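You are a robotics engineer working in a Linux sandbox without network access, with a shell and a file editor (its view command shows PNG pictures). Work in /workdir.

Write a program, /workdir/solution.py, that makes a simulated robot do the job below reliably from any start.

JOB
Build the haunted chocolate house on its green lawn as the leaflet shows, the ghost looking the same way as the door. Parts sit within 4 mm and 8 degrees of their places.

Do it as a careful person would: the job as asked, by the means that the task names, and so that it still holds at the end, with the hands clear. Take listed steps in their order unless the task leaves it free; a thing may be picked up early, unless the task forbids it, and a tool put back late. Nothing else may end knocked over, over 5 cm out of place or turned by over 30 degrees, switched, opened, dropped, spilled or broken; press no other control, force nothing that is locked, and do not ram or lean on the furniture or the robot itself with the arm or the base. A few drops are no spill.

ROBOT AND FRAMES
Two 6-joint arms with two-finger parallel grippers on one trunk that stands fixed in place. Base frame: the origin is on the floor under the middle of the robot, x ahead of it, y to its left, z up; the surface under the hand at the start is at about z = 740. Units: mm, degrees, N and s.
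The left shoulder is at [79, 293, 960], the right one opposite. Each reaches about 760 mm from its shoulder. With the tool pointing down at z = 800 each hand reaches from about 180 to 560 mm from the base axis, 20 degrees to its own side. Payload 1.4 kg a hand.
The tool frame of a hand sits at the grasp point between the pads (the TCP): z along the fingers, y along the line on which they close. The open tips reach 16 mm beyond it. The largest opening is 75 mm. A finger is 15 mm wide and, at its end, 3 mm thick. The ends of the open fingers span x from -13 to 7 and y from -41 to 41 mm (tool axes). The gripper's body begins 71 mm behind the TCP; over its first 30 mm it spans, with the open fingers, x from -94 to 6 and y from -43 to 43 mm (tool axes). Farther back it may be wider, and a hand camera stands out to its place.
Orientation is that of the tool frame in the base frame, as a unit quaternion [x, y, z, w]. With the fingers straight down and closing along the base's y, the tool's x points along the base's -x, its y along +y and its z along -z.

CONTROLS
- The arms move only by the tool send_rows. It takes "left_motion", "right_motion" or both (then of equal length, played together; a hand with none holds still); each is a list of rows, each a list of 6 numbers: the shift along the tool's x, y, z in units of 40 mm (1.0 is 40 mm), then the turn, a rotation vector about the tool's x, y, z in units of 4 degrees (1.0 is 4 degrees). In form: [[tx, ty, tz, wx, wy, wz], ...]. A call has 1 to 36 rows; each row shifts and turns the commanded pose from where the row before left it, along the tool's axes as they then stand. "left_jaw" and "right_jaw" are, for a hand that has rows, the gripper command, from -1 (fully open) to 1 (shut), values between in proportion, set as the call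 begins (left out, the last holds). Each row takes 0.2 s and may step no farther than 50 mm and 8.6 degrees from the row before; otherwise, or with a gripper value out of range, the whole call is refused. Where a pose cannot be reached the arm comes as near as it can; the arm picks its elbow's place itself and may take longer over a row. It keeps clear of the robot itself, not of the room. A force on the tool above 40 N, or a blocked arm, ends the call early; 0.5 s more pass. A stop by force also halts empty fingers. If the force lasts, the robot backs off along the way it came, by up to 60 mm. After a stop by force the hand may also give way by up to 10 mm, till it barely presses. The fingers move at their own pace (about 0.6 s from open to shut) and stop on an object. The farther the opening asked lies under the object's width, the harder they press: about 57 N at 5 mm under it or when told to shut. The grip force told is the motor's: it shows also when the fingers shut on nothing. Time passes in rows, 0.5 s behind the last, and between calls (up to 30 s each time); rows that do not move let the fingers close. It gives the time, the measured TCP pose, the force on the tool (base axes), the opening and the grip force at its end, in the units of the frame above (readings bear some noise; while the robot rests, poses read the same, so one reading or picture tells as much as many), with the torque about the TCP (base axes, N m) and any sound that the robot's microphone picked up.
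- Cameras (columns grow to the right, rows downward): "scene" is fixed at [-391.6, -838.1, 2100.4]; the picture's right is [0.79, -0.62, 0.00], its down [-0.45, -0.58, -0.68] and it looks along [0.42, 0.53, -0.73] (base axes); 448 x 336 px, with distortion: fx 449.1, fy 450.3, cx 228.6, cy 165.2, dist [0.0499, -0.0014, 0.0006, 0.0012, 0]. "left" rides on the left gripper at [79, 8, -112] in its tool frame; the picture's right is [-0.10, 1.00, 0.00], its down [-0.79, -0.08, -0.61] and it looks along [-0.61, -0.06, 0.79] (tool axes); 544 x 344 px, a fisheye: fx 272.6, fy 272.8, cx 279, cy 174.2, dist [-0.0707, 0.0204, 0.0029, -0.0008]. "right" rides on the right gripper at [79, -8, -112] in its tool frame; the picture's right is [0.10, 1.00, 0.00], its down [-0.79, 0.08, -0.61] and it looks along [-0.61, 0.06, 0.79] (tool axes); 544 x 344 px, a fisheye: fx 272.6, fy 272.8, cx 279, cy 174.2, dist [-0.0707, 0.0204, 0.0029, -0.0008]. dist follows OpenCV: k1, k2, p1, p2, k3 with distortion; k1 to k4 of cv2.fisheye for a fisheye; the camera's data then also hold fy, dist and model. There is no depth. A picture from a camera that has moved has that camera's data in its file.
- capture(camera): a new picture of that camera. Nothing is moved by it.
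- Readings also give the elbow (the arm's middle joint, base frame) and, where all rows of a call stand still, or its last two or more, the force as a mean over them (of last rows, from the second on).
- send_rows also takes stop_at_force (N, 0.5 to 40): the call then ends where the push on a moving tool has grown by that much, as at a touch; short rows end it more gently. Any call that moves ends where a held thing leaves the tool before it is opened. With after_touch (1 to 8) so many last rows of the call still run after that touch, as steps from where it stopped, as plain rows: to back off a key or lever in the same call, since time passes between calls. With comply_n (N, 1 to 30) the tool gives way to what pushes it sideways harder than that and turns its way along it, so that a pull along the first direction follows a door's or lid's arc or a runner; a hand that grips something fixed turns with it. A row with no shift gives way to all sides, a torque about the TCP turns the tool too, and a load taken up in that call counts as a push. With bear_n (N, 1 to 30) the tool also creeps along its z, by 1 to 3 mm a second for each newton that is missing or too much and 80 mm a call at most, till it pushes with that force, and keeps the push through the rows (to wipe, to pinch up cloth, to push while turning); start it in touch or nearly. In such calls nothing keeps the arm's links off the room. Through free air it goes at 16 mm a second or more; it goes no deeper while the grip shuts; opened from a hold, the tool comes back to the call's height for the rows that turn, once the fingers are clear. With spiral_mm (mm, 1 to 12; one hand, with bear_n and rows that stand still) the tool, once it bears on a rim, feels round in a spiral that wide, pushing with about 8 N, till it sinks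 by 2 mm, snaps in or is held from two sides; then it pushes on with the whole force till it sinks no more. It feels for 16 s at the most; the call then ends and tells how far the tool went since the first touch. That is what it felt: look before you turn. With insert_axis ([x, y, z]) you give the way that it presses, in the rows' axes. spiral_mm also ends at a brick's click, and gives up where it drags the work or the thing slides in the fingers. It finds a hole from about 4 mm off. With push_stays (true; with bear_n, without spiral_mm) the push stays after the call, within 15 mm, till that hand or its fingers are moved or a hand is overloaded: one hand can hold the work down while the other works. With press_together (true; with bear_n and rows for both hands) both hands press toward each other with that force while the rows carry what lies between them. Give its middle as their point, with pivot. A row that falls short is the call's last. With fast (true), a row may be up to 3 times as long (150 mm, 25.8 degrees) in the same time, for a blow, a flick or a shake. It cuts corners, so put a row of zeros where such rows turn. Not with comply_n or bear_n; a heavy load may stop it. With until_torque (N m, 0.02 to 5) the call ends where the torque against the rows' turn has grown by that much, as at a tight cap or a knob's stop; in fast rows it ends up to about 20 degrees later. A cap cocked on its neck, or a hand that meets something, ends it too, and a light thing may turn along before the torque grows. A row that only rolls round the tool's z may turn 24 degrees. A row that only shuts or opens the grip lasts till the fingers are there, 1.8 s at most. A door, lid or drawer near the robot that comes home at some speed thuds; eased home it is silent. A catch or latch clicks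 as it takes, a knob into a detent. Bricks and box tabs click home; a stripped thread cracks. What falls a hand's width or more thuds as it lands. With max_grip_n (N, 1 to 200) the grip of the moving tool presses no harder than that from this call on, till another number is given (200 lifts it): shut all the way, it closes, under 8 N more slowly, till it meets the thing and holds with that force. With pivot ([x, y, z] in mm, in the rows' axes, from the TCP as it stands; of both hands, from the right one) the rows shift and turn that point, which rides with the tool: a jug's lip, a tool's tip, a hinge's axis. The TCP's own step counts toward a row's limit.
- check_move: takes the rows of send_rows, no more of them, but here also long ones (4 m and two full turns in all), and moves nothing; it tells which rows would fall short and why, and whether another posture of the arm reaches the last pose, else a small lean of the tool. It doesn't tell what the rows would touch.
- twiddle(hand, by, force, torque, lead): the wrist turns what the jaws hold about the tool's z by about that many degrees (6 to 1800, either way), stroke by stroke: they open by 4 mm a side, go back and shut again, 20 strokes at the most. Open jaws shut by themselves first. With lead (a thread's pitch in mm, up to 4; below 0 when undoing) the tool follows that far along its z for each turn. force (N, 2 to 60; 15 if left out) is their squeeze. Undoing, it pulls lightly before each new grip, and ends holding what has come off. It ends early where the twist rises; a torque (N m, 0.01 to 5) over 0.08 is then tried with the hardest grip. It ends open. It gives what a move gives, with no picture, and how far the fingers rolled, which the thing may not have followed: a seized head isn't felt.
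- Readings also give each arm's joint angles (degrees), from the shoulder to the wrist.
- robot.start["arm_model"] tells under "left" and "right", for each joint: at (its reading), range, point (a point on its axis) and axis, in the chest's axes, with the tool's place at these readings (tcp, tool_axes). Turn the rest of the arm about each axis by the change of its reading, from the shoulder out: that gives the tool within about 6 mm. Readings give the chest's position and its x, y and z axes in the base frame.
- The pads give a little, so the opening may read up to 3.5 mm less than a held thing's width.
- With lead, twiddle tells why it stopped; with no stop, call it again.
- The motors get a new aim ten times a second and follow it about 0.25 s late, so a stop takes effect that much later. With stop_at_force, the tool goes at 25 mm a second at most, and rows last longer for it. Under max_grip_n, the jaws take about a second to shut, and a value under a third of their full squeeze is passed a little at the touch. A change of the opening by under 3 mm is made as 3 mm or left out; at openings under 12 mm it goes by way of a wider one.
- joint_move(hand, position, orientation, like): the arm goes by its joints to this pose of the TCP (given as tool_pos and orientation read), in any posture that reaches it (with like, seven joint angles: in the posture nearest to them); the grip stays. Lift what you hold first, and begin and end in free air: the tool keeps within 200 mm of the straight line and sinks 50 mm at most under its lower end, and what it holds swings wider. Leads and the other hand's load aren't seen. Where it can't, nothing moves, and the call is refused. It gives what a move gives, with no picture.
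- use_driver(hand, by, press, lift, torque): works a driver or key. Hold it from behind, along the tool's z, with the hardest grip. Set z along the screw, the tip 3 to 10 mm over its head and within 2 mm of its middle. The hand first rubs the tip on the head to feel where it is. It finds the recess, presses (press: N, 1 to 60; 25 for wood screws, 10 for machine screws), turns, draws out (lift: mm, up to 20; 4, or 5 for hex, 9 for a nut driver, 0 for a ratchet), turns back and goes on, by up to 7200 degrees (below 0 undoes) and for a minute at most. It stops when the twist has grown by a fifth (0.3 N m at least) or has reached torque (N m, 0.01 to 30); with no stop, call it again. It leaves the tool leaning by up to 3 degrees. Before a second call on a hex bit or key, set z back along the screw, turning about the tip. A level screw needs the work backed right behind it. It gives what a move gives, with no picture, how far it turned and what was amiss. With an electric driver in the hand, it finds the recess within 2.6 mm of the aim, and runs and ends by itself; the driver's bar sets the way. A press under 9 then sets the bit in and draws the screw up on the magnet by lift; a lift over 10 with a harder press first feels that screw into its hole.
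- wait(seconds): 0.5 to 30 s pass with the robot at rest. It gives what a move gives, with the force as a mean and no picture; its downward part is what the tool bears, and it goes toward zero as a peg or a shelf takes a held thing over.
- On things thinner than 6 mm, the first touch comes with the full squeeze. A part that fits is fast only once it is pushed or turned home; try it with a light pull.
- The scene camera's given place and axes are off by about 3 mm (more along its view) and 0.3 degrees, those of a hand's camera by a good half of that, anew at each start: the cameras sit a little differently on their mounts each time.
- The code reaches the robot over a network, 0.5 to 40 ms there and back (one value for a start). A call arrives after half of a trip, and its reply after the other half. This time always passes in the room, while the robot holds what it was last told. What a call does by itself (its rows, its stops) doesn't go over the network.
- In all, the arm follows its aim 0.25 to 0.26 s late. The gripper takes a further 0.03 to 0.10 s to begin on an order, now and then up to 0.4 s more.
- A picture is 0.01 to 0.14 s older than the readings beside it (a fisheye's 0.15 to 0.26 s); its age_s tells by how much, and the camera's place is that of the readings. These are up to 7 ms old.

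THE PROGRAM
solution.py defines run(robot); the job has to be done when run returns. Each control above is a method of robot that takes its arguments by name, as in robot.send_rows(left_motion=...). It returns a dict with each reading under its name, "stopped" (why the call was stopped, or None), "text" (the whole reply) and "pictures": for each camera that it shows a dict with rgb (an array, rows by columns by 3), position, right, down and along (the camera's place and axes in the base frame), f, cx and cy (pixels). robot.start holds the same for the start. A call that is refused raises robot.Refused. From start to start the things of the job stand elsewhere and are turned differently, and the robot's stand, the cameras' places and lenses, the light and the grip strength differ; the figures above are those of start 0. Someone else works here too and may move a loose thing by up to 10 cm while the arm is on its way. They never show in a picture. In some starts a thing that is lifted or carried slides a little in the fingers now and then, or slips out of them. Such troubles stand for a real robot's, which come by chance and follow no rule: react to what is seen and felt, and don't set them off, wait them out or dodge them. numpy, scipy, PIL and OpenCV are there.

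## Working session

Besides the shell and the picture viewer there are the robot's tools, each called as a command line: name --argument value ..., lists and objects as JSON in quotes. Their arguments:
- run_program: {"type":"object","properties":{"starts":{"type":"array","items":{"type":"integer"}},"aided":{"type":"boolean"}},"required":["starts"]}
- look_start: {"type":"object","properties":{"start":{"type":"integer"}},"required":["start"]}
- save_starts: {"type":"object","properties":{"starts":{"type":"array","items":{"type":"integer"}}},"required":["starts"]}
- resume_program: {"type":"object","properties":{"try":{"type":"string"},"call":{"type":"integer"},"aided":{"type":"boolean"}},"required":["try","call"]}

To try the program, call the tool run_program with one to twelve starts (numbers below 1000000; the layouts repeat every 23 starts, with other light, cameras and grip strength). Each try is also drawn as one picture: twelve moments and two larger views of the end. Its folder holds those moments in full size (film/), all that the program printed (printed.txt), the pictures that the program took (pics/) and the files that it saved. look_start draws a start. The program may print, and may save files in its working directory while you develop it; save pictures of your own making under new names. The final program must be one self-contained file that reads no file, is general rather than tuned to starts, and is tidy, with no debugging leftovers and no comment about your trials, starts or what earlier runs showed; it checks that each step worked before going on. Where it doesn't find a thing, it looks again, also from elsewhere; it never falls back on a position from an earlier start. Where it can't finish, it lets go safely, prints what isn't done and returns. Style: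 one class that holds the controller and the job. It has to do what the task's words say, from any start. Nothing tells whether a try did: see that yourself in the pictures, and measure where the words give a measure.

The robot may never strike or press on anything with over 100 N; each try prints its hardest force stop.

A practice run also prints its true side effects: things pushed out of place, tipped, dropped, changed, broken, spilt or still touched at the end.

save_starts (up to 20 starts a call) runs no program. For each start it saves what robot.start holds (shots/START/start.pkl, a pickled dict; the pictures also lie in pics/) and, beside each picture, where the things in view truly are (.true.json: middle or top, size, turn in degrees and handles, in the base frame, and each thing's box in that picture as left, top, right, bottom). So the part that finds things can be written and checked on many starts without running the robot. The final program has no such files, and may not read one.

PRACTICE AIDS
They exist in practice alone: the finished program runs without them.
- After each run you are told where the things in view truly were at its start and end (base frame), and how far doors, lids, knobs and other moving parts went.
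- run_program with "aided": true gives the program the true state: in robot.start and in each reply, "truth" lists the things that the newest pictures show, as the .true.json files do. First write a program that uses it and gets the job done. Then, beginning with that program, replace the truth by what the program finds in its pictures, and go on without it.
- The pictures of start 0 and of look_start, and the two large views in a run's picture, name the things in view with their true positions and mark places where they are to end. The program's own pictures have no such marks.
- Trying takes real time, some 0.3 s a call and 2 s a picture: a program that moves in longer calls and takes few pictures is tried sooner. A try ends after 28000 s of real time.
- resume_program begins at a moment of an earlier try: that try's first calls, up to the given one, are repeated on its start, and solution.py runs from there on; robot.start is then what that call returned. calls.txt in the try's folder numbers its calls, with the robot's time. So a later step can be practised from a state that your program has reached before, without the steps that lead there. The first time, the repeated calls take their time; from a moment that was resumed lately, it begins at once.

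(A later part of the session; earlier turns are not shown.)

```bash
cd /workdir && sed -n 261,540p src/p3.py
```

```text
                             for rooms in [joint_room(self.joints_for(taker, goal @ self.grasp_poses(thing)))]], 0)
        load, plans = apply(np.linalg.inv(hold.pose), SKINS[thing.kind]), []
        for index in np.argsort(costs)[:250]:
            grasp = thing.grasps[index]
            gap, ways = min(grasp.width + min(16, grasp.spare), OPEN), aloft @ grasp.pose @ WITHDRAWAL
            apart = hand_room(ways, gap, hand(hold)).min()
            if apart < 3 or hand_room(ways, gap, self.bulk(thing, aloft)).min() < 1:
                continue
            apart = min(apart, 12, hand_room(aloft @ hold.pose @ WITHDRAWAL, hold.width + 12, hand(grasp)).min())
            takings = self.joints_for(taker, tools[:, None] @ between(hold.pose, grasp.pose) @ WITHDRAWAL[[0, -1]])
            rooms = np.minimum(giver_rooms, joint_room(takings).min(1))
            totals = costs[index] + 12 / max(apart, 1) + efforts + 30 / rooms.clip(0.1)
            for k in np.argsort(totals)[:8] if apart >= 3 else ():
                links = [grown(self.body(arm, joints[k, 0])[:3], ARMS_APART) for arm, joints in ((giver, givings), (taker, takings))]
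                if rooms[k] > 6 and min(self.clearance(giver, givings[k], OPEN, obstacles + links[1], load).min(),
                                        self.clearance(taker, takings[k], OPEN, obstacles + links[0]).min()) > 22:
                    plans.append(Record(arm=taker, thing=thing, grasp=grasp, gap=gap, posture=givings[k, 0], cost=totals[k]))
                    break
            if len(plans) >= 10:
                break
        return min(plans, key=lambda plan: plan.cost, default=None)

    def rescue(self, thing):
        """The best plan to pinch a fallen part: for the other hand to take over, or else to set it down more upright."""
        pose, options, plans = self.place(thing), [], []
        chance = np.random.default_rng(thing.attempts)
        for arm, pinch in itertools.product(self.arms.values(), self.pinches(thing)):
            room = joint_room(self.joints_for(arm, np.array([shift(z=z) for z in (0, 2 * RISE)]) @ pose @ pinch.pose)).min()
            if room > 3:
                options.append((pinch.cost + 8 / room + 0.5 * chance.random(), arm, pinch))
        for cost, arm, pinch in sorted(options, key=lambda option: option[0])[:120]:
            start = sum(plan.arm is arm and plan.met for plan in plans) < 3 and self.berth(arm, thing, pose, pinch, False)
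            if start:
                meeting = len(plans) < 40 and self.meeting(arm, thing, pinch)
                cost += start.cost + (meeting.cost if meeting else 25 + 10 * pinch.pose[2, 2])
                plans.append(Record(arm=arm, thing=thing, grasp=pinch, gap=start.gap, way=start.empty, cost=cost, met=bool(meeting)))
        return min(plans, key=lambda plan: plan.cost, default=None)

    def pusher(self, part, push, height):
        """The best plan to give a part this push with the shut fingertips at this height; None if there is none."""
        pose, others = self.place(part), self.obstacles(part)
        own, tools = self.bulk(part, pose), np.tile(PUSHERS, (20, 1, 1, 1))
        tools[..., :3, 3] += apply(pose, part.shape.middle) * [1, 1, 0] - unit(push) * np.arange(12, 92, 4)[:, None, None]
        tools[..., 2, 3] += height - apply(tools[0], HAND[:, :3])[..., 2].min(-1)
        starts = tools[(hand_room(tools, 0, own, floor=False) > 3).argmax(0), np.arange(len(PUSHERS))]
        paths = np.array([shift(*share * push) for share in np.linspace(0, 1, 6)])[:, None] @ starts
        rooms, options = hand_room(paths, 0, others).min(0), []
        for arm in self.arms.values():
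            margins = joint_room(self.joints_for(arm, paths)).min(0)
            options += [(8 / margins[k] + 3 / rooms[k] + 2 * starts[k, 2, 2], arm.hand, k)
                        for k in np.flatnonzero((margins > 2) & (rooms > 2))]
        for _, hand, k in sorted(options)[:10]:
            arm = self.arms[hand]
            way = self.way_out(arm, paths[0, k], 0, others + own)
            if way and self.clearance(arm, self.joints_for(arm, paths[:, k]), 0, others).min() > 2:
                if self.way_out(arm, paths[-1, k], 0, others + self.bulk(part, shift(*push) @ pose)):
                    return Record(arm=arm, thing=part, start=starts[k], push=push, way=way[1])
        return None

    def freeing(self, part):
        """The best plan to push a fallen part to where it lies more freely and within reach; None if there is none."""
        points = apply(self.place(part), SKINS[part.kind])
        rooms = distances(self.obstacles(part) + [(DROP, shift(self.edge))], points + PUSHES[:, :, None]).min(-1)
        gains = rooms.clip(max=30) - length((points.mean(0) + PUSHES - (400, 0, 0)) * (1, 0.5, 0)).clip(150) / 5
        gains += np.random.default_rng(part.attempts).uniform(0, 4, (len(PUSHES), 1)) - length(PUSHES) / 30
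        passable = np.minimum.accumulate(rooms, 1) > min(rooms[0, 0], 2) - 2.5
        gains[~passable | (length(PUSHES) < 20)] = -np.inf
        heights = [TABLE + z for z in (3, 9, 19, 21) if points[:, 2].min() + 2 < TABLE + z < points[:, 2].max() - 3]
        plans = (self.pusher(part, PUSHES[k, gains[k].argmax()], height)
                 for k in np.argsort(-gains.max(1)) if gains[k].max() > -np.inf for height in heights)
        return next(filter(None, plans), None)

    @staticmethod
    def grasp_poses(thing):
        return np.array([grasp.pose for grasp in thing.grasps])

    def strain(self, thing, poses, costs=0.0, obstacles=()):
        """A rough cost of holding a thing at these poses, by pose, arm and grasp; grasps that come to the same are one."""
        grasps = self.grasp_poses(thing)
        useful = np.isfinite(costs + np.zeros(len(grasps)))
        strain = np.full((len(poses), 2, len(grasps)), HOPELESS)
        tools = np.array(poses)[:, None] @ grasps[useful]
        free = (distances(obstacles, apply(tools, HAND_BACK[:, :3])) - HAND_BACK[:, 3]).min(-1) > 12 if obstacles else 1
        for k, arm in enumerate(self.arms.values()):
            strain[:, k, useful] = 14 / (free * joint_room(self.joints_for(arm, tools)) - 5).clip(14 / HOPELESS)
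        headings = 1 if thing.kind in ('door gable', 'ghost') else len(GRASPS[thing.kind][0][1])
        return (strain + costs).reshape(len(poses), -1, headings, len(LEANS)).min(2).reshape(len(poses), -1)

    def grasp_costs(self, thing, pose):
        """What each grasp costs, with the room that it leaves to the hand among the parts on the lawn."""
        built = self.bulk(self.lawn, self.lawn.pose) + [(self.lawn.shape, self.lawn.pose)]
        rooms = [hand_room(pose @ grasp.pose, grasp.width + 8, built) if grasp.cost < 5 else 0 for grasp in thing.grasps]
        return np.array([grasp.cost + 8 / (min(room, 12) - 2) if room > 3 else np.inf
                         for grasp, room in zip(thing.grasps, rooms)])

    def effort(self, lawns, blocks):
        """How hard the steps left would be for each pose of the lawn, and each of the block while the gables are taken."""
        memory, total = self.remember(), np.zeros((len(lawns), len(blocks)))
        for thing in self.parts_left():
            seat = self.seats(thing)[0]
            goal, racked = self.place(thing.base) @ seat, thing.parent is self.block
            placing = self.strain(thing, lawns @ between(self.lawn.pose, goal), self.grasp_costs(thing, goal),
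                                  self.obstacles(thing, self.lawn) if thing.kind == 'tombstone' else ())
            if self.known(thing):
                taking = self.strain(thing, blocks @ thing.pose if racked and 'gable' in thing.kind else [self.place(thing)])
                placing = placing[:, None] + taking.clip(max=HOPELESS if racked else HANDING_ON)
                total += placing.min(-1).clip(max=HOPELESS)
            thing.parent, thing.pose = thing.base, seat
        self.restore(memory)
        return total

    def drag_path(self, tray, cost_at, staying=-DRAG_COST):
        """The poses along which to drag a tray to where the given cost and the way cost least; one pose if it stays."""
        poses = turn(Z, MOVES[..., 2]) @ shift(*-tray.pose[:3, 3]) @ tray.pose
        poses[..., :3, 3] = tray.pose[:3, 3] + MOVES * [1, 1, 0]
        here = tuple(np.argwhere(~MOVES.any(-1))[0])
        room = self.table_room(tray, poses.reshape(-1, 4, 4)).reshape(poses.shape[:3])
        free = room > min(9, room[here] - 1)
        carried = self.bulk(tray, tray.pose)
        extras = [0 if grasp.cost < 1.7 and hand_room(tray.pose @ grasp.pose, grasp.width + 5, carried) > 4 else np.inf
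                  for grasp in tray.grasps]
        free[free] = self.strain(tray, poses[free], extras).min(1) < 8
        free[here] = True
        regions, _ = ndimage.label(free, np.ones((3, 3, 3)))
        ends = (regions == regions[here]) & (SPARSE_MOVES | (tray is self.block))
        costs, crowding = np.full(room.shape, np.inf), 1 / room.clip(3, 30) - 1 / 30
        costs[ends] = cost_at(poses[ends]) + 20 * crowding[ends]
        costs += np.random.default_rng(tray.attempts).uniform(0, min(tray.attempts, DRAG_COST), costs.shape)
        costs[here] += staying
        ahead = costs
        for _ in range(40):
            onward = ndimage.grey_erosion(ahead, structure=-MOVE_COST, mode='constant', cval=np.inf) + 3 * crowding
            ahead = np.where(free, np.minimum(costs, onward), np.inf)
        path, ahead = [here], np.pad(ahead, 1, constant_values=np.inf)
        while costs[path[-1]] > ahead[tuple(np.add(path[-1], 1))]:
            onward = ahead[tuple(slice(k, k + 3) for k in path[-1])] + np.where(MOVE_COST > 0, MOVE_COST, np.inf)
            path.append(tuple(np.add(path[-1], np.unravel_index(onward.argmin(), onward.shape)) - 1))
        return poses[tuple(np.transpose(path))]

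    def other_arm(self, arm):
        """The other arm, with what it holds, as obstacles."""
        other = self.arms[OTHER[arm.hand]]
        held = [(other.held.shape, self.place(other.held))] if other.held else []
        return grown(self.body(other, other.joints) + held, ARMS_APART)

    def route(self, arm, start, goal, more=()):
        """Postures from one in free air to another, over an arch as high as the things between them need.

        Returns the room that it has to spare with them.
        """
        obstacles, load = [*self.obstacles(), *self.other_arm(arm), *more], self.load(arm)
        best, lift = (-np.inf, None), np.eye(6)[1]
        for first, second, steepness in ARCHES:
            corners = [start, *[start - first * lift] * steepness, *[goal - second * lift] * steepness, goal]
            path = BPoly(np.array(corners)[:, None], [0, 1])(np.linspace(0, 1, 41))
            if joint_room(path[1:-1]).min() >= min(0, *joint_room(path[[0, -1]])):
                room = self.clearance(arm, path, arm.gap, obstacles, load)
                spots = self.tool_at(arm, path)[:, :3, 3]
                needed = np.minimum(*(min(room[end], FREE_AIR) - 3 + 0.12 * length(spots - spots[end]) for end in (0, -1)))
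                best = max(best, ((room - needed.clip(max=25)).min(), path), key=lambda entry: entry[0])
                if best[0] >= 0:
                    break
        return best

    # ------------------------------------------------------------ moving

    def play(self, arm, postures, gap=None, pressing=False, **options):
        """Sends one row for each posture, and takes the readings. Returns how far the tool trails, in its own axes."""
        if joint_room(np.array(postures)).min() < min(-7, joint_room(self.posture(arm)) - 1):
            raise RuntimeError('a pose is out of reach')
        poses = [arm.command, *arm_frames(arm.hand, np.array(postures))[-1]]
        rows = [(as_step(between(*pair)) / ROW).tolist() for pair in zip(poses, poses[1:])]
        self.resting = arm.parked = False
        if gap is not None:
            options[arm.hand + '_jaw'] = float(np.clip(1 - 2 * gap / OPEN, -1, 1))
        for first in range(0, len(rows), 36):
            self.take_readings(self.robot.send_rows(**{arm.hand + '_motion': rows[first:first + 36]}, **options))
            arm.command, tool = poses[min(first + 36, len(rows))], self.read_tool(arm.hand)
            stopped = self.reply['stopped'] or 'out of reach' in self.reply['text']
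            if stopped:
                arm.command = tool
            self.check_hold(arm)
            if stopped:
                raise RuntimeError('the arm was stopped')
            lag = as_step(between(arm.command, tool))
            if length(lag[:3]) > (50 if pressing else 16):
                raise RuntimeError('the arm is held back')
        if not pressing:
            arm.command = arm.command @ as_pose(0.3 * lag.clip(-JOLT, JOLT))
        return lag

    def posture(self, arm):
        return arm_joints(arm.hand, arm.command)

    @staticmethod
    def paced(arm, path, speed=1.0):
        """Postures a row apart along a path, gentle at both ends. At speed 1 a row is 40 mm or 8 degrees."""
        poses = arm_frames(arm.hand, path)[-1]
        steps = np.array([as_step(between(*pair)) for pair in zip(poses, poses[1:])])
        sizes = length(steps[:, :3]) / 40, length(steps[:, 3:]) / 8, np.abs(np.diff(path, axis=0)).max(1) / 9
        run = np.r_[0, np.cumsum(np.max(sizes, 0) + 1e-6)]
        for count in itertools.count(1):
            pace = np.minimum(np.minimum(np.arange(count), np.arange(count)[::-1]) + 1, 3) / 3
            if pace.sum() * speed >= run[-1]:
                return list(np.transpose([np.interp(np.cumsum(pace) / pace.sum() * run[-1], run, column)
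                                          for column in path.T]))

    def straight(self, arm, start, end, speed):
        """Postures a row apart on the straight line between two poses of the tool."""
        step = as_step(between(start, end))
        poses = np.array([start @ as_pose(share * step) for share in np.linspace(0, 1, 12)])
        return self.paced(arm, self.joints_for(arm, poses), speed)

    def slide(self, arm, tool, speed=0.5, **options):
        postures = self.straight(arm, self.tool_at(arm, self.posture(arm)), tool, speed)
        return self.play(arm, postures + postures[-1:], **options)

    def lead(self, arm, aim, tolerance, spot=np.eye(4)):
        """Leads a spot on the held thing, or else the tool, by sight to where aim() wants it."""
        frame = arm.held or arm.tool
        for _ in range(5):
            goal = aim()
            miss = between(goal, self.place(frame) @ spot)[:3, 3]
            if (np.abs(miss) < tolerance).all():
                return
            if length(miss) < 6:
                arm.command = self.read_tool(arm.hand)
            self.slide(arm, goal @ between(self.place(frame) @ spot, self.place(arm.tool)), 0.4)
            self.look_holding(arm) if arm.held else self.look(arm)

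    def relax(self, arm):
        """Takes the command back to where the tool is, so that it presses on nothing."""
        lag = self.play(arm, self.paced(arm, np.array([self.posture(arm), arm.joints]), 0.4), pressing=True)
        if length(lag[:3]) > 10:
            arm.command = self.read_tool(arm.hand)

    def leave(self, arm):
        """Takes the hand, with what it holds, into free air."""
        load, start = self.load(arm), self.posture(arm)
        obstacles, tool = self.obstacles(), self.tool_at(arm, start)
        if self.in_free_air(arm, start, arm.gap, obstacles, load):
            return
        raised = shift(z=RISE * (self.clearance(arm, start[None], arm.gap, obstacles, load)[0] < 1)) @ tool
        way = self.way_out(arm, raised, arm.gap, obstacles, load)
        end = shift(*(way[1] if way else unit([0, 0, 1] - tool[:3, 2]) * 30)) @ raised
        if way or joint_room(self.joints_for(arm, np.array([raised, end]))).min() > 0:
            postures = self.straight(arm, tool, raised, 0.25) + self.straight(arm, raised, end, 0.5)
        else:
            postures = self.paced(arm, np.array([start, start - [0, 6, 0, 0, 0, 0]]), 0.4)
        if self.watcher and self.clearance(arm, np.array(postures), arm.gap, self.other_arm(arm), load).min() < 8:
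            self.park(self.watcher)
        self.play(arm, postures)

    def travel(self, arm, joints, gap=None, alone=True):
        """Brings an arm to a posture in free air, as a rule with the other arm out of its way."""
        self.watcher = None
        if alone:
            self.park(self.arms[OTHER[arm.hand]])
        self.leave(arm)
        best = -9, None
        for stops in ((), (READY,), (PARKED,)):
            postures = [self.posture(arm), *stops, joints]
            spares, paths = zip(*(self.route(arm, *ends) for ends in zip(postures, postures[1:])))
            best = max(best, (min(spares) - 3 * len(stops), paths), key=lambda entry: entry[0])
            if best[0] >= -3:
                break
        if best[1] is None:
            raise RuntimeError('there is no clear way')
        postures = [posture for path in best[1] for posture in self.paced(arm, path)]
        self.play(arm, postures + postures[-1:], gap)

    def park(self, arm):
        if not arm.parked:
            self.travel(arm, PARKED, alone=False)
            arm.parked = True
```

```bash
cd /workdir && ls runs | tail -30 | tr '\n' ' '; cat ev.sh; W=170 ./ev.sh 028_start53 028_start54 | head -40
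```

```text
026_start5 026_start6 026_start7 026_start8 026_start9 027_start35 027_start36 027_start37 027_start38 027_start39 027_start40 027_start41 027_start43 027_start44 027_start45 027_start46 027_start88 028_start47 028_start48 028_start49 028_start50 028_start51 028_start52 028_start53 028_start54 028_start59 028_start60 028_start62 028_start67 029_start62 #!/bin/bash
# troubles only, repeated lines counted
for r in "$@"; do echo "== $r"; grep -E 'Trouble|STOP|DRAG|FIND|SHOVE|RESCUE|PLACED.*False|final.*False|NO WATCH|Traceback|Error|Not done' runs/$r/log.txt | grep -v 'DRAGGED True' | sed -E 's/ +/ /g; s/\[ /[/g; s/^\[([0-9]+) [0-9.]+\]/\1/; s/Trouble: //; s/\.[0-9]+//g' | cut -c1-110 | awk '{if(!($0 in c))o[n++]=$0; c[$0]++} END{for(i=0;i<n;i++) printf "%s%s; ", (c[o[i]]>1? c[o[i]]"x ":""), o[i]; print ""}' | cut -c1-${W:-1200}; done
== 028_start53
26 DRAG lawn [524. 206 176] -> [444. 166 176] 5; 2x the lawn is not where it was; 611 FIND lawn True 0 None; 642 FIND lawn True 0 None; 
== 028_start54
109 DRAG block [481 474 -74] -> [381 474 -34] 6; 197 DRAG block [386 475 -36] -> [466 475 -76] 5; 4x the ghost is not where it was; 447 FIND ghost True 0 None; 483 STOP r
```

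```bash
cd /workdir && sed -n 1,330p src/p2.py
```

```text
# ---------------------------------------------------------------- the job

RACK = (('tombstone', -28, -96), ('tombstone', 28, -96), ('side wall', 0, -48), ('side wall', 0, 0),
        ('door gable', 0, 48), ('moon gable', 0, 96))
LOOSE = ('roof', 'tower', 'spire', 'ghost', 'pumpkin')
TRAYS = ('lawn', 'block')
POINTED = ('spire', 'ghost', 'pumpkin')
ROUND = ('tower', *POINTED)
LEAFLET_AREA = (620, 960), (-200, 480)
SURVEY = ((560, -330, -20), (330, -330, 20), (330, -60, 30), (580, -60, 20),
          (580, 170, -20), (330, 170, -30), (380, 430, 40), (580, 420, -10))

# The leaflet's steps: each part with its place (x, y, z, heading) on the lawn; the spire's is on the tower.
STEPS = (('side wall', (-76, 22, 6, 90)), ('side wall', (26, 22, 6, 90)), ('moon gable', (-25, 63, 6, 0)),
         ('door gable', (-25, -19, 6, 0)), ('roof', (-25, 22, 66, 0)), ('tower', (80, 32, 6, 0)),
         ('spire', (0, 0, 109, 0)), ('tombstone', (-54, -60, 6, 0)), ('tombstone', (-96, -60, 6, 0)),
         ('pumpkin', (28, -56, 6, 0)), ('ghost', (88, -48, 6, 0)))

# What has to come off again before a part can be put right.
COVERS = {'side wall': 'roof', 'moon gable': 'roof', 'door gable': 'roof', 'tower': 'spire'}

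# Half the width and the depth of each tab or peg.
FOOT = {'side wall': (26, 10), 'moon gable': (40, 10), 'door gable': (40, 10), 'tombstone': (13, 10),
        'tower': (20, 10), 'spire': (13.5, 9), 'ghost': (14, 10), 'pumpkin': (11, 10)}

# Grasps: the grasp point, the hand's headings, the width between the pads, the most that they may open beyond it
# and a cost. A tray is pinched by the web between two of its holes, or between a hole and its side.
FACES, EDGES, ALL_ROUND = (0, 180), (90, 270), range(0, 360, 15)
GRASPS = {
    'side wall': [((0, 0, 54), FACES, 8, 24, 0), ((-14, 0, 54), FACES, 8, 24, 0.6), ((14, 0, 54), FACES, 8, 24, 0.6),
                  ((0, 0, 54), EDGES, 72, 3, 4)],
    'moon gable': [((0, 0, 88), FACES, 8, 24, 0)],
    'door gable': [((0, 0, 88), FACES, 8, 24, 0)],
    'tombstone': [((0, 0, 38), FACES, 8, 24, 0), ((0, 0, 47), FACES, 8, 24, 0.7),
                  ((0, 0, 36), EDGES, 30, 24, 0.2)],
    'roof': [((0, 0, 81), EDGES, 19, 24, 0), ((0, 0, 87), FACES, 19, 24, 0.5),
             ((0, 0, 86), (45, 225), 26.5, 24, 1.5), ((0, 0, 86), (135, 315), 26.5, 24, 1.5)],
    'tower': [((0, 0, 100), ALL_ROUND, 40, 24, 0)],
    'spire': [((0, 0, 22), ALL_ROUND, 46, 24, 0)],
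    'ghost': [((0, 0, 33), ALL_ROUND, 31, 24, 0), ((0, 0, 43), ALL_ROUND, 29.5, 24, 1.5)],
    'pumpkin': [((0, 0, 31), ALL_ROUND, 39.5, 24, 0)],
    'block': [((0, -24, 18), FACES, 39, 5, 0)],
    'lawn': [((46, 32, 16), EDGES, 31, 5, 0.3), ((-54, -39.5, 16), FACES, 32, 5, 0.6),
             ((84.3, -11.6, 16), (5.7, 185.7), 49, 17, 0), ((56.5, -52.2, 16), (97.6, 277.6), 39.4, 12, 0.5),
             ((-96, -74.7, 16), FACES, 20.5, 5, 0.8), ((88, -72.7, 16), FACES, 24.6, 14, 0.8),
             ((112.7, -48, 16), EDGES, 24.6, 14, 0.8)],
}
LEANS = range(-72, 73, 8)

# Pinches for a part that has fallen over: the point, the line along which the fingers close and the width there.
GABLE_PINCHES = [((side * x, 0, z), (0, 1, 0), 8) for side in (-1, 1) for x, z in ((42, 24), (38, 66))]
PINCHES = {
    'side wall': [((0, 0, 32), (0, 0, 1), 64), ((-14, 0, 32), (0, 0, 1), 64), ((14, 0, 32), (0, 0, 1), 64),
                  *(((x, 0, z), (0, 1, 0), 8) for x in (-24, 24) for z in (22, 52))],
    'moon gable': GABLE_PINCHES, 'door gable': GABLE_PINCHES,
    'tombstone': [((0, 0, 15), (1, 0, 0), 30), ((0, 0, 24), (1, 0, 0), 30), ((0, 0, 9), (0, 1, 0), 8)],
    'roof': [((side * x, y, z), (0.67 * side, 0, 0.74), 5) for side in (-1, 1)
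             for x, y, z in ((55.5, 0, 11.7), (37, -42, 28.5), (37, 42, 28.5))],
    'tower': [((0, 0, 55), (1, 0, 0), 40), ((0, 0, 35), (1, 0, 0), 40)],
    'spire': [((0, 0, 13), (1, 0, 0), 46)],
    'ghost': [((0, 0, 15), (1, 0, 0), 33), ((0, 0, 26), (1, 0, 0), 30)],
    'pumpkin': [((0, 0, 22), (1, 0, 0), 39.5), ((0, 0, 23), (0.9, 0, 0.44), 38.5), ((0, 0, 23), (0.9, 0, -0.44), 38.5)],
}
# Poses in which a hand may offer a thing to the other one.
MEETINGS = np.tile(np.eye(4), (5000, 1, 1))
MEETINGS[:, :3, :3] = Rotation.random(len(MEETINGS), random_state=0).as_matrix()
MEETINGS[:, :3, 3] = np.random.default_rng(0).uniform((300, -220, 850), (520, 220, 1020), (len(MEETINGS), 3))
# The ways along which a fallen part may be pushed, and the tool's poses about its fingertips meanwhile.
PUSHES = turn(Z, np.arange(0, 360, 15))[:, None, :3, 0] * np.arange(0, 81, 8)[:, None]
PUSHERS = (turn(Z, np.arange(0, 360, 30))[:, None] @ turn(Y, [-45, -22, 0, 22, 45]) @ DOWN @ shift(z=-16)).reshape(-1, 4, 4)
WITHDRAWAL = np.array([shift(z=-z) for z in (0, 10, 22, 38, 58, 85)])
GRIP, DRAG_GRIP = 30.0, 45.0
HOPELESS, AWKWARD, HANDING_ON, DRAG_COST = 40.0, 10.0, 3.0, 2.5
RISE, DIP, WEB_DEPTH, FREE_AIR, ARMS_APART = 14.0, 5.0, 7.5, 16.0, 14.0
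DIP_STEPS = np.c_[np.sin(np.arange(1, 13) * np.pi / 3) * np.linspace(1.2, 2.4, 12), np.linspace(2.5, -4, 12)]
WIGGLE = np.array([(0, 2, 0, 0, 0, 1), (-2, 0, 0, 0, -1, 0), (0, -2, 0, 0, 0, -1), (2, 0, 0, 0, 1, 0), (0, 1, 0, 0, 0, -1),
                   (-1, 0, 0, 0, 1, 0), (0, -1, 0, 0, 0, 1), (1, 0, 0, 0, -1, 0), (0, 0, 0, 0, 0, 0)])
ATTEMPTS = 24
WAY_STEPS = np.array([0, 7, 15, 25, 36, 50, 65, 82, 100, 125])
AROUND = turn(Z, np.arange(0, 360, 30))[:, :3, 0]
BEARINGS = box((-1, 0, 1), (-1, 1), (-1, 0.3, 2))
# How far the shoulder lifts at the start and at the end of a way, and how steeply.
ARCHES = [(0, 0, 1)] + [(*lifts, steepness) for steepness in (1, 3) for lifts in
                        ((10, 10), (22, 10), (10, 22), (22, 22), (36, 22), (22, 36), (36, 36), (55, 55))]
READY, PARKED = np.array([[0.0, 5.0, 85.0, 65.0, 90.0, 0.0], [-55.0, -15.0, 115.0, 80.0, 90.0, 0.0]])
# The shifts (x, y, heading) that a tray may be dragged by, and the cost of a step to a neighbouring one.
MOVES = np.stack(np.mgrid[-280:81:20, -240:241:20, -180:181:10], -1)
SPARSE_MOVES = ~(MOVES % (40, 40, 20)).any(-1) | (np.abs(MOVES) <= (20, 20, 10)).all(-1)
MOVE_COST = length(np.stack(np.mgrid[-1:2, -1:2, -1:2], -1) * [0.12, 0.12, 0.15])
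ROW = np.array([40, 40, 40, 4, 4, 4])

FACE = np.array([(-5.5, -13, 42.4), (5.5, -13, 42.4), (0, -14.7, 32.4)])
FACINGS = np.arange(-180, 180, 1.0)
DRIFT = np.array([1.5, 1.5, 1.5, 0.24, 0.24, 0.24])
JOLT = np.array([4, 4, 4, 1, 1, 1])
# Errors that all of a thing's outline shares: in its pose, in the width of its edges (pixels) and in its size.
OUTLINE_ERROR = np.array([0.12, 0.12, 0.12, 0.1, 0.1, 0.1, 0.3, 0.008])


def spread(*deviations):
    return np.diag(np.square(deviations, dtype=float))


def foot_ends(kind, tool):
    """The two ends of a tab or peg, either of which may go into the hole first, and the lean that lowers it by DIP."""
    half = FOOT[kind][0]
    heading = np.degrees(np.arctan2(-tool[0, 1], tool[1, 1])) if kind in ROUND else 0
    return turn(Z, heading + np.array([0, 180])) @ shift(half), np.degrees(np.arcsin(min(DIP / (2 * half), 0.2)))


def on_table(pose):
    """The nearest pose that stands upright on the table."""
    return shift(*pose[:2, 3], TABLE) @ turn(Z, np.degrees(np.arctan2(pose[1, 0], pose[0, 0])))


def table_grid(area, stride):
    return np.stack(np.meshgrid(np.arange(*area[0], stride), np.arange(*area[1], stride), TABLE), -1).reshape(-1, 3)


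def distinct(thing, scored, apart, count):
    """The best of some scored poses of a thing that differ from each other by this distance."""
    ends = thing.shape.middle + thing.shape.radius * np.array([(0, 0, 1), (0, 0, -1), (thing.kind not in ROUND, 0, 0)])
    chosen = []
    for score, pose in sorted(scored, key=lambda entry: -entry[0]):
        if all(length(apply(pose, ends) - apply(other, ends)).max() > apart for _, other in chosen):
            chosen.append((score, pose))
            if len(chosen) == count:
                break
    return chosen


def list_grasps(kind):
    """All grasps of a thing, with the tool's pose in its frame. On a tray the fingertips reach into its holes."""
    grasps, tip = [], skin(gripper_bodies(0.0)[-1], 2.0)
    tools = turn(Y, LEANS) @ DOWN
    for tool, points in zip(tools, apply(tools, tip)) if kind in TRAYS else ():
        sunk = points[points[:, 2] < points[:, 2].min() + WEB_DEPTH]
        tool[:3, 3] = -(sunk[:, 0].min() + sunk[:, 0].max()) / 2, 0, -sunk[:, 2].max()
    for point, headings, width, spare, cost in GRASPS.get(kind, ()):
        for heading, (lean, tool) in itertools.product(headings, zip(LEANS, tools)):
            grasps.append(Record(point=point, pose=shift(*point) @ turn(Z, heading) @ tool, width=width, spare=spare,
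                                 cost=cost + (lean / 35) ** 2 + (lean / 62) ** 8 + 9 * (kind in TRAYS and lean > 0),
                                 failures=0, pinch=False, sink=0))
    return grasps


class Builder:
    """Finds the parts, moves the arms and builds the house."""

    def __init__(self, robot):
        self.robot = robot
        self.reply = robot.start
        self.frames = []
        self.covariance = np.zeros((0, 0))
        self.arms = {hand: self.add_arm(hand) for hand in SIDE}
        self.watcher, self.resting, self.edge = None, True, 340.0
        self.things = []
        self.lawn, self.block, self.leaflet, self.tips = map(self.add_thing, (*TRAYS, 'leaflet', 'fingertips'))
        for kind, x, y in RACK:
            self.add_thing(kind, self.block, shift(x, y, 8), spread(0.4, 0.4, 0.1, 0.4, 0.1, 0.3))
        for kind in LOOSE:
            self.add_thing(kind)
        self.parts, self.block_home = [], None
        for kind, spot in STEPS:
            part = next(thing for thing in self.things if thing.kind == kind and thing.spot is None)
            part.base, part.spot = self.parts[-1] if kind == 'spire' else self.lawn, spot
            self.parts.append(part)

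    # ------------------------------------------------------------ what is known: a tree of uncertain frames

    def add_frame(self, parent, pose, covariance, **more):
        size = len(self.covariance)
        frame = Record(parent=parent, pose=pose, span=slice(size, size + 6), arm=None)
        vars(frame).update(more)
        self.covariance = np.pad(self.covariance, (0, 6))
        self.covariance[frame.span, frame.span] = covariance
        self.frames.append(frame)
        return frame

    def add_arm(self, hand):
        """An arm with its errors. At the start they leave the tool's place as it is read."""
        tool = self.read_tool(hand)
        arm = Record(hand=hand, command=tool, joints=arm_joints(hand, tool), offsets=np.zeros(6), held=None, grasp=None,
                     gap=self.reply[hand + '_finger_gap'], table=np.array([5.0, 0.26, -0.45], np.float32), parked=False)
        arm.mount = between(tool, self.camera_pose(self.reply['pictures'][hand]))
        arm.mount[:3, 3] = CAMERA_PLACE * [1, SIDE[hand], 1]
        arm.base = self.add_frame(None, np.eye(4), spread(3.5, 3.5, 3, 0.3, 0.7, 0.3))
        arm.chain = self.add_frame(arm.base, np.eye(4), spread(0.6, 1, 0.6, 3.2, 1.8, 1.8), arm=arm)
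        arm.flange = self.add_frame(arm.chain, shift(1, 0, -3), spread(2.5, 2.5, 3.5, 0.4, 0.4, 0.4))
        arm.tool = self.add_frame(arm.flange, np.eye(4), spread(*DRIFT))
        arm.camera = self.add_frame(arm.tool, arm.mount, spread(1.4, 1.4, 1.8, 0.17, 0.17, 0.17))
        pose, rates = self.relative(None, arm.chain)
        change, first = np.eye(len(self.covariance)), arm.base.span.start
        change[first:first + 3, first + 3:] = -pose[:3, :3] @ rates[:3, first + 3:]
        self.covariance = change @ self.covariance @ change.T
        return arm

    def add_thing(self, kind, parent=None, pose=None, covariance=0.0):
        thing = self.add_frame(parent, pose, covariance, kind=kind, number=len(self.things), shape=MODELS[kind],
                               support=0.0, shown=0, missed=False, dropped=None, origin=None, attempts=0, misses=0, doubt=1.0,
                               face=np.zeros(len(FACINGS)), grasps=list_grasps(kind), base=None, spot=None)
        self.things.append(thing)
        return thing

    def read_tool(self, hand):
        pose = shift(*self.reply[hand + '_tool_pos'])
        pose[:3, :3] = Rotation.from_quat(self.reply[hand + '_orientation']).as_matrix()
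        return pose

    @staticmethod
    def camera_pose(picture):
        pose = shift(*picture['position'])
        pose[:3, :3] = Rotation.from_matrix(np.array([picture[k] for k in ('right', 'down', 'along')]).T).as_matrix()
        return pose

    def locate(self, frame):
        """A frame's pose in the room, and the small step in the room's axes that each error gives it."""
        if frame is None:
            return np.eye(4), np.zeros((6, len(self.covariance)))
        pose, rates = self.locate(frame.parent)
        if frame.arm:
            arm = frame.arm
            *joints, pose = pose @ np.array(arm_frames(arm.hand, arm.joints + arm.offsets))
            rates[:, frame.span] = np.transpose([adjoint(joint)[:, 3 + axis] for joint, axis in zip(joints, JOINT_AXES)])
            rates[:, frame.span] *= joint_signs(arm.hand)
        else:
            pose = pose @ frame.pose
            rates[:, frame.span] = adjoint(pose)
        return pose, rates

    def place(self, frame):
        if frame is None:
            return np.eye(4)
        own = arm_frames(frame.arm.hand, frame.arm.joints + frame.arm.offsets)[-1] if frame.arm else frame.pose
        return self.place(frame.parent) @ own

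    def relative(self, base, frame):
        """A frame's pose in another, and the small step in its own axes that each error gives it."""
        (base_pose, base_rates), (pose, rates) = self.locate(base), self.locate(frame)
        return between(base_pose, pose), adjoint(np.linalg.inv(pose)) @ (rates - base_rates)

    def known(self, frame):
        return frame is None or (frame.pose is not None and self.known(frame.parent))

    def family(self, thing):
        return [thing] + [member for child in self.things if child.parent is thing for member in self.family(child)]

    def correct(self, errors):
        for frame in self.frames:
            if frame.arm:
                frame.arm.offsets = frame.arm.offsets + errors[frame.span]
            elif frame.pose is not None and errors[frame.span].any():
                frame.pose = frame.pose @ as_pose(errors[frame.span])

    def remember(self):
        return ([(frame.parent, frame.pose) for frame in self.frames], [arm.offsets for arm in self.arms.values()],
                self.covariance.copy())

    def restore(self, memory):
        for frame, (parent, pose) in zip(self.frames, memory[0]):
            frame.parent, frame.pose = parent, pose
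        for arm, offsets in zip(self.arms.values(), memory[1]):
            arm.offsets = offsets
        self.covariance = memory[2].copy()

    def loosen(self, frame, covariance):
        self.covariance[frame.span, frame.span] += covariance

    def renew(self, frame, kept, covariance):
        """Keeps a part of a frame's error, given as a matrix, and adds a new one."""
        self.covariance[frame.span] = kept @ self.covariance[frame.span]
        self.covariance[:, frame.span] = self.covariance[:, frame.span] @ kept.T
        self.loosen(frame, covariance)

    def reset(self, frame, parent, pose, covariance):
        frame.parent, frame.pose = parent, pose
        self.renew(frame, np.zeros((6, 6)), covariance)

    def hand_over(self, thing, parent):
        """Makes a thing move with another frame from now on."""
        thing.pose, rates = self.relative(parent, thing)
        thing.parent = parent
        change = np.eye(len(self.covariance))
        change[thing.span] = rates
        self.covariance = change @ self.covariance @ change.T

    def follow(self, arm, joints):
        """Takes new joint readings. The part of the arm's error that holds for one posture fades as the arm moves.

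        Even a short move takes up the play of the joints that bear no weight.
        """
        moved, arm.joints = length(joints - arm.joints), joints
        swing, *_, tool = arm_frames(arm.hand, joints)
        aside, play = np.r_[swing[:3, 1] @ tool[:3, :3], 0, 0, 0], 0.3 * (1 - np.exp(-moved))
        kept = np.exp(-moved / 60) * (np.eye(6) - play * (np.outer(aside, aside) + np.diag([0, 0, 0, 1, 1, 1])))
        arm.tool.pose = as_pose(kept @ as_step(arm.tool.pose))
        self.renew(arm.tool, kept, spread(*DRIFT) - kept @ spread(*DRIFT) @ kept)

    def take_readings(self, reply):
        self.reply = reply
        for arm in self.arms.values():
            arm.gap = reply[arm.hand + '_finger_gap']
            self.follow(arm, arm_joints(arm.hand, self.read_tool(arm.hand)))

    def body(self, arm, joints):
        """An arm in a posture, as models with their poses."""
        frames = arm.base.pose @ np.array(arm_frames(arm.hand, joints + arm.offsets))
        frames[-1] = self.tool_at(arm, joints)
        return [(shape, frames[k]) for k, shape in LINKS.items()] + [(gripper(round(arm.gap)), frames[-1])]

    # ------------------------------------------------------------ seeing

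    def make_view(self, arm, picture):
        """A picture with the odds of each colour, and the parts of the robot that may hide something in it."""
        other, camera = self.arms[OTHER[arm.hand]], self.place(arm.camera)
        screens = [(gripper(round(arm.gap)), self.place(arm.tool)), (ROBOT_TRUNK, np.eye(4)), *self.body(other, other.joints)]
        rgb = picture['rgb'].astype(np.float32)
        view = Record(arm=arm, joints=arm.joints, lens=picture, rgb=rgb,
                      screens=[(shape, between(camera, pose)) for shape, pose in screens])
        shade = shades(cv2.GaussianBlur(rgb, (0, 0), 0.8))
        view.table = self.table_shade(view, shade)
        shade -= view.table
        odds = np.stack([likeness(shade, colour) ** 7 / COLOUR_VOLUME[colour] for colour in COLOUR.values()])
        view.odds = odds / (odds.sum(0) + 2.0)
        return view

    def table_shade(self, view, shade):
        """The commonest light wooden shade where the table should show; it gives the picture's exposure and cast."""
```

```bash
cd /workdir && awk -F'[][ ]+' '$2>=590 && $2<=690' runs/028_start53/log.txt | cut -c1-200 | head -90
```

```text
[590 794.2]   look r lawn:88/64 side:64/11 moon:94/17 roof:88/67 towe:85/13 spir:100/10 3.0s
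[590 794.2]     in hand [ 0.8  0.1 -0.7  0.8 -0.  -0.4] to seat [ 0.9  2.3 16.4  8.7 -5.2  0.1]
[591 794.2]   look l lawn:99/226 side:100/7 door:0/6 roof:40/10 towe:97/30 spir:50/2 ghos:62/64 pump:100/3 1.5s
[591 794.2]     in hand [ 0.8  0.1 -0.7  0.8 -0.1 -0.4] to seat [ 0.6  2.9 16.7  8.6 -5.2  0.2]
[592 795.7]   play l 2 gap 29.4 lag [-0.6  0.3 -0.5] [0.1 0.2 0.2] F [0.6, 0.2, -0.5] 
[594 796.7]   look r lawn:89/61 side:64/11 moon:94/17 roof:91/66 towe:92/13 spir:100/11 2.8s
[594 796.7]     in hand [ 0.8  0.1 -0.6  0.8 -0.1 -0.4] to seat [ 0.6  1.4 16.   8.8 -5.  -0.1]
[595 796.7]   look l lawn:99/224 side:67/6 door:0/5 roof:36/11 towe:100/27 ghos:69/61 pump:100/5 1.8s
[595 796.7]     in hand [ 0.8  0.1 -0.6  0.8 -0.2 -0.4] to seat [ 0.9  1.1 15.9  8.8 -5.1 -0.2]
[596 800.4]   play l 13 gap 29.4 lag [-0.8  0.2  0.1] [ 0.1 -0.1 -0. ] F [0.6, 0.8, 0.5] 
[598 801.4]   look r lawn:88/57 side:70/10 moon:94/18 roof:88/66 towe:92/13 spir:100/9 3.4s
[598 801.4]     in hand [ 0.8  0.1 -0.6  0.8 -0.2 -0.4] to seat [ 0.8  1.2  8.5  9.  -5.3 -0. ]
[599 801.4]   look l lawn:97/206 side:100/2 door:0/4 roof:38/8 towe:89/28 ghos:56/39 pump:100/1 2.0s
[599 801.4]     in hand [ 0.9  0.1 -0.6  0.8 -0.2 -0.4] to seat [ 0.2  1.4  9.1  9.  -5.2  0. ]
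[600 805.1]   play l 13 gap 29.4 lag [-0.5  1.2  3.1] [-0.2 -0.4 -0.1] F [-5.9, 1.8, 16.4] 
[602 806.1]   look r lawn:82/61 side:70/10 moon:94/18 roof:89/63 towe:92/12 spir:100/7 3.0s
[602 806.1]     in hand [ 0.9  0.1 -0.6  0.8 -0.2 -0.4] to seat [-0.9  0.4 -0.2  0.4 -0.1  0.2]
[603 806.1]   look l lawn:98/199 door:100/4 roof:33/3 towe:86/35 spir:80/5 ghos:73/59 pump:50/8 1.8s
[603 806.1]     in hand [ 0.9  0.1 -0.6  0.8 -0.1 -0.4] to seat [ 0.3 -0.5  1.3  0.5  0.   0.1]
[604 809.2]   play l 10 gap 29.4 lag [0.3 0.  5.2] [ 0.3 -0.3 -0.3] F [-6.4, 0.9, 22.7] 
[606 810.2]   look r lawn:84/62 side:50/10 moon:94/17 roof:90/63 towe:92/12 spir:100/7 3.1s
[606 810.2]     in hand [ 0.9  0.1 -0.6  0.8 -0.1 -0.4] to seat [ 0.4  0.4  1.1  0.1 -0.5  0.2]
[607 810.2]   look l lawn:98/199 side:50/2 door:100/4 roof:0/4 towe:91/35 spir:86/7 ghos:80/59 pump:50/6 2.5s
[607 810.2]     in hand [ 0.9  0.1 -0.6  0.8 -0.  -0.4] to seat [ 0.7  0.3  1.3  0.1 -0.4  0.1]
[608 813.2]   play l 10 gap 29.4 lag [-0.1  0.1  5.2] [ 0.1 -0.1 -0.3] F [-9.1, 2.1, 29.8] 
[610 814.3]   look r lawn:90/61 side:70/10 moon:94/18 roof:90/63 towe:92/12 spir:100/7 2.7s
[610 814.3]     in hand [ 0.9  0.1 -0.6  0.8 -0.  -0.4] to seat [-0.1 -0.3 -1.8 -0.  -0.3  0.3]
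[611 814.3]   look l !lawn:27/199 side:0/2 door:50/4 roof:0/4 towe:92/36 spir:71/7 ghos:62/24 pump:0/7 2.0s
[611 814.3]     in hand [ 0.8  0.1 -0.7  0.8 -0.  -0.4] to seat [-0.1 -0.3 -1.8 -0.1 -0.2  0.3]
[611 814.3] FIND lawn True 0 None
[612 817.6]   play l 10 gap 29.4 lag [-1.3  0.2 -1.5] [ 0.  -0.3  0. ] F [0.0, 0.2, 0.1] 
[613 820.8]   play l 13 gap 29.4 lag [-0.5  0.2 -0.3] [ 0.1 -0.1 -0. ] F [0.3, 0.2, -1.4] 
[614 823.1]   play r 9 gap 74.8 lag [0.9 0.9 1.6] [-0.4 -0.2 -0.1] F [-0.4, -0.8, -1.5] 
[616 824.1]   look r lawn:87/131 side:100/4 door:40/5 roof:88/81 towe:100/15 spir:92/13 pump:65/20 2.4s
[616 824.1]     in hand [ 0.8  0.1 -0.7  0.8 -0.  -0.4] to seat [-245.6 -155.9  220.9  -27.8   -3.4   62.8]
[616 824.1] seek lawn 0.84 0.83 0.14 [463.1 173.7 740.   -0.    0.  176.7] 1.2s
[617 830.8]   play r 23 gap 74.8 lag [-0.4 -0.1 -0. ] [0.4 0.  0.1] F [1.0, -0.8, 0.0] 
[618 833.9]   play l 13 gap 29.4 lag [-0.5 -0.6  0.6] [-0.1 -0.1  0. ] F [0.4, -0.2, -1.0] 
[619 838.7]   play r 21 gap 74.8 lag [-0.2  0.   0.4] [0.1 0.2 0.1] F [-1.3, -1.6, -0.4] 
[619 838.7]   watch from 440 side 0.67 up 0.71 5.1s
[621 839.7]   look r lawn:73/77 side:80/10 moon:94/17 roof:87/68 towe:71/14 spir:100/24 ghos:94/17 2.7s
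[621 839.7]     in hand [ 0.6  0.2 -2.   0.8  0.1 -0.4] to seat [-0.1 -1.3 80.6 -0.   0.  -0.1]
[622 839.7]   look l lawn:86/213 side:88/17 roof:33/6 towe:97/35 spir:100/34 ghos:72/64 pump:100/17 1.8s
[622 839.7]     in hand [ 1.1  0.2 -1.4  0.8 -0.1 -0.5] to seat [-0.2 -1.7 79.7 -0.1 -0.1  0. ]
[622 839.7] INSERT ghost
[623 843.6]   play l 13 gap 29.2 lag [-0.1  0.5  1.1] [-0.1  0.  -0.1] F [0.0, -0.5, 0.1] 
[625 844.6]   look r lawn:85/66 side:50/10 moon:94/17 roof:92/65 towe:77/13 spir:100/10 2.7s
[625 844.6]     in hand [ 1.1  0.2 -1.3  0.8 -0.1 -0.5] to seat [ 0.8  2.2 17.6  9.  -5.2  0.1]
[626 844.6]   look l lawn:99/227 side:100/8 door:0/6 roof:60/10 towe:90/30 spir:0/1 ghos:70/61 pump:100/5 1.5s
[626 844.6]     in hand [ 1.1  0.2 -1.3  0.8  0.  -0.5] to seat [ 0.7  2.3 18.2  8.8 -5.1  0.1]
[627 848.2]   play l 13 gap 29.2 lag [-0.   0.1  0.4] [ 0. -0. -0.] F [-0.9, -0.3, 0.8] 
[629 849.3]   look r lawn:90/60 side:40/10 moon:94/17 roof:91/65 towe:85/13 spir:100/9 2.7s
[629 849.3]     in hand [ 1.1  0.2 -1.3  0.8  0.  -0.5] to seat [ 1.2  2.   8.8  8.9 -5.2  0. ]
[630 849.3]   look l lawn:99/217 side:0/2 door:0/4 roof:40/10 towe:96/27 ghos:50/38 pump:100/2 1.4s
[630 849.3]     in hand [ 1.1  0.2 -1.3  0.8  0.1 -0.5] to seat [ 0.9  1.7  9.2  8.9 -5.2  0.1]
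[631 852.9]   play l 13 gap 29.2 lag [0.1 0.5 3.2] [-0.2 -0.1 -0.1] F [-4.9, 0.9, 16.9] 
[633 854.0]   look r lawn:82/62 side:60/10 moon:94/17 roof:90/62 towe:92/12 spir:100/7 2.9s
[633 854.0]     in hand [ 1.1  0.2 -1.3  0.8  0.1 -0.5] to seat [-0.3  0.4 -0.   0.2  0.1  0.1]
[634 854.0]   look l lawn:98/200 side:100/2 door:100/4 roof:33/3 towe:97/37 spir:83/6 ghos:72/60 pump:50/6 1.9s
[634 854.0]     in hand [ 1.1  0.2 -1.3  0.8  0.1 -0.5] to seat [0.5 0.3 1.6 0.3 0.2 0.1]
[635 857.0]   play l 10 gap 29.2 lag [ 0.1 -1.1  4.7] [-0.1 -0.1 -0.1] F [-8.1, 2.0, 25.6] 
[637 858.1]   look r lawn:84/62 side:60/10 moon:94/17 roof:94/62 towe:92/12 spir:100/7 3.3s
[637 858.1]     in hand [ 1.1  0.2 -1.3  0.8  0.1 -0.5] to seat [ 0.9 -0.   0.7  0.1  0.   0.1]
[638 858.1]   look l lawn:98/200 side:50/2 door:100/4 roof:25/4 towe:94/36 spir:86/7 ghos:72/61 pump:50/6 1.7s
[638 858.1]     in hand [ 1.1  0.2 -1.3  0.7  0.2 -0.5] to seat [ 0.7  0.3  1.1  0.1 -0.   0.1]
[639 861.2]   play l 10 gap 29.2 lag [0.2 0.1 5.3] [0.  0.2 0.1] F [-10.1, 1.8, 29.7] 
[641 862.2]   look r lawn:82/62 side:60/10 moon:100/17 roof:94/62 towe:83/12 spir:100/7 3.4s
[641 862.2]     in hand [ 1.1  0.2 -1.3  0.7  0.2 -0.5] to seat [-0.2 -0.2 -1.5 -0.2  0.1 -0.1]
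[642 862.2]   look l !lawn:31/201 side:0/1 door:75/4 roof:0/4 towe:97/36 spir:86/7 ghos:66/29 pump:0/7 2.1s
[642 862.2]     in hand [ 1.1  0.2 -1.4  0.7  0.2 -0.5] to seat [-0.2 -0.2 -1.4 -0.2  0.2 -0.1]
[642 862.2] FIND lawn True 0 None
[643 865.6]   play l 10 gap 29.2 lag [ 0.2  0.3 -1.8] [ 0.1 -0.1 -0. ] F [0.7, 0.0, -0.9] 
[644 868.8]   play l 13 gap 29.2 lag [-0.3  0.6 -1.6] [-0.  -0.4  0.1] F [0.1, 0.8, 0.5] 
[645 871.1]   play r 9 gap 74.8 lag [-0.5  0.2  1.8] [-0.4 -0.1 -0.3] F [-0.5, -0.6, -0.3] 
[647 872.1]   look r lawn:88/127 side:80/5 door:50/6 roof:86/84 towe:100/15 spir:92/12 pump:74/19 2.7s
[647 872.1]     in hand [ 1.1  0.2 -1.4  0.7  0.2 -0.5] to seat [-246.1 -156.   220.4  -27.8   -3.3   62.8]
[647 872.1] seek lawn 0.84 0.84 0.84 [463.3 173.7 740.   -0.    0.  176.7] 1.7s
[648 878.8]   play r 23 gap 74.8 lag [-0.7 -0.3  0.1] [ 0.2 -0.1  0. ] F [0.7, -0.8, 0.9] 
[649 881.9]   play l 13 gap 29.2 lag [-0.8  0.3  1.3] [ 0.3 -0.1 -0.1] F [-0.5, 0.5, -0.2] 
[650 886.7]   play r 21 gap 74.8 lag [-0.5 -0.2  0.9] [0.1 0.  0.2] F [0.5, 1.1, -0.3] 
[650 886.7]   watch from 440 side 0.67 up 0.71 7.2s
[652 887.7]   look r lawn:76/80 side:40/10 moon:94/17 roof:89/63 towe:64/14 spir:100/24 ghos:90/20 3.9s
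[652 887.7]     in hand [ 1.1  0.2 -1.5  0.7  0.1 -0.5] to seat [-1.5 -1.1 80.6  0.  -0.4 -0.1]
[653 887.7]   look l lawn:88/211 side:69/16 roof:0/7 towe:91/35 spir:100/33 ghos:78/65 pump:100/17 2.2s
[653 887.7]     in hand [ 1.2  0.2 -1.6  0.8  0.1 -0.5] to seat [-1.  -1.9 80.4 -0.  -0.4 -0.1]
[653 887.7] INSERT ghost
[654 891.4]   play l 13 gap 29.2 lag [ 0.3 -0.9  0.6] [ 0.1  0.2 -0. ] F [0.6, 0.5, -0.2] 
[656 892.4]   look r lawn:90/63 side:60/10 moon:94/18 roof:91/64 towe:77/13 spir:100/10 2.8s
[656 892.4]     in hand [ 1.2  0.2 -1.6  0.8  0.  -0.5] to seat [ 2.3  2.2 17.1  8.8 -5.2 -0. ]
[657 892.4]   look l lawn:100/229 side:86/7 door:0/6 roof:44/9 towe:94/31 spir:100/1 ghos:77/60 pump:100/6 2.3s
```

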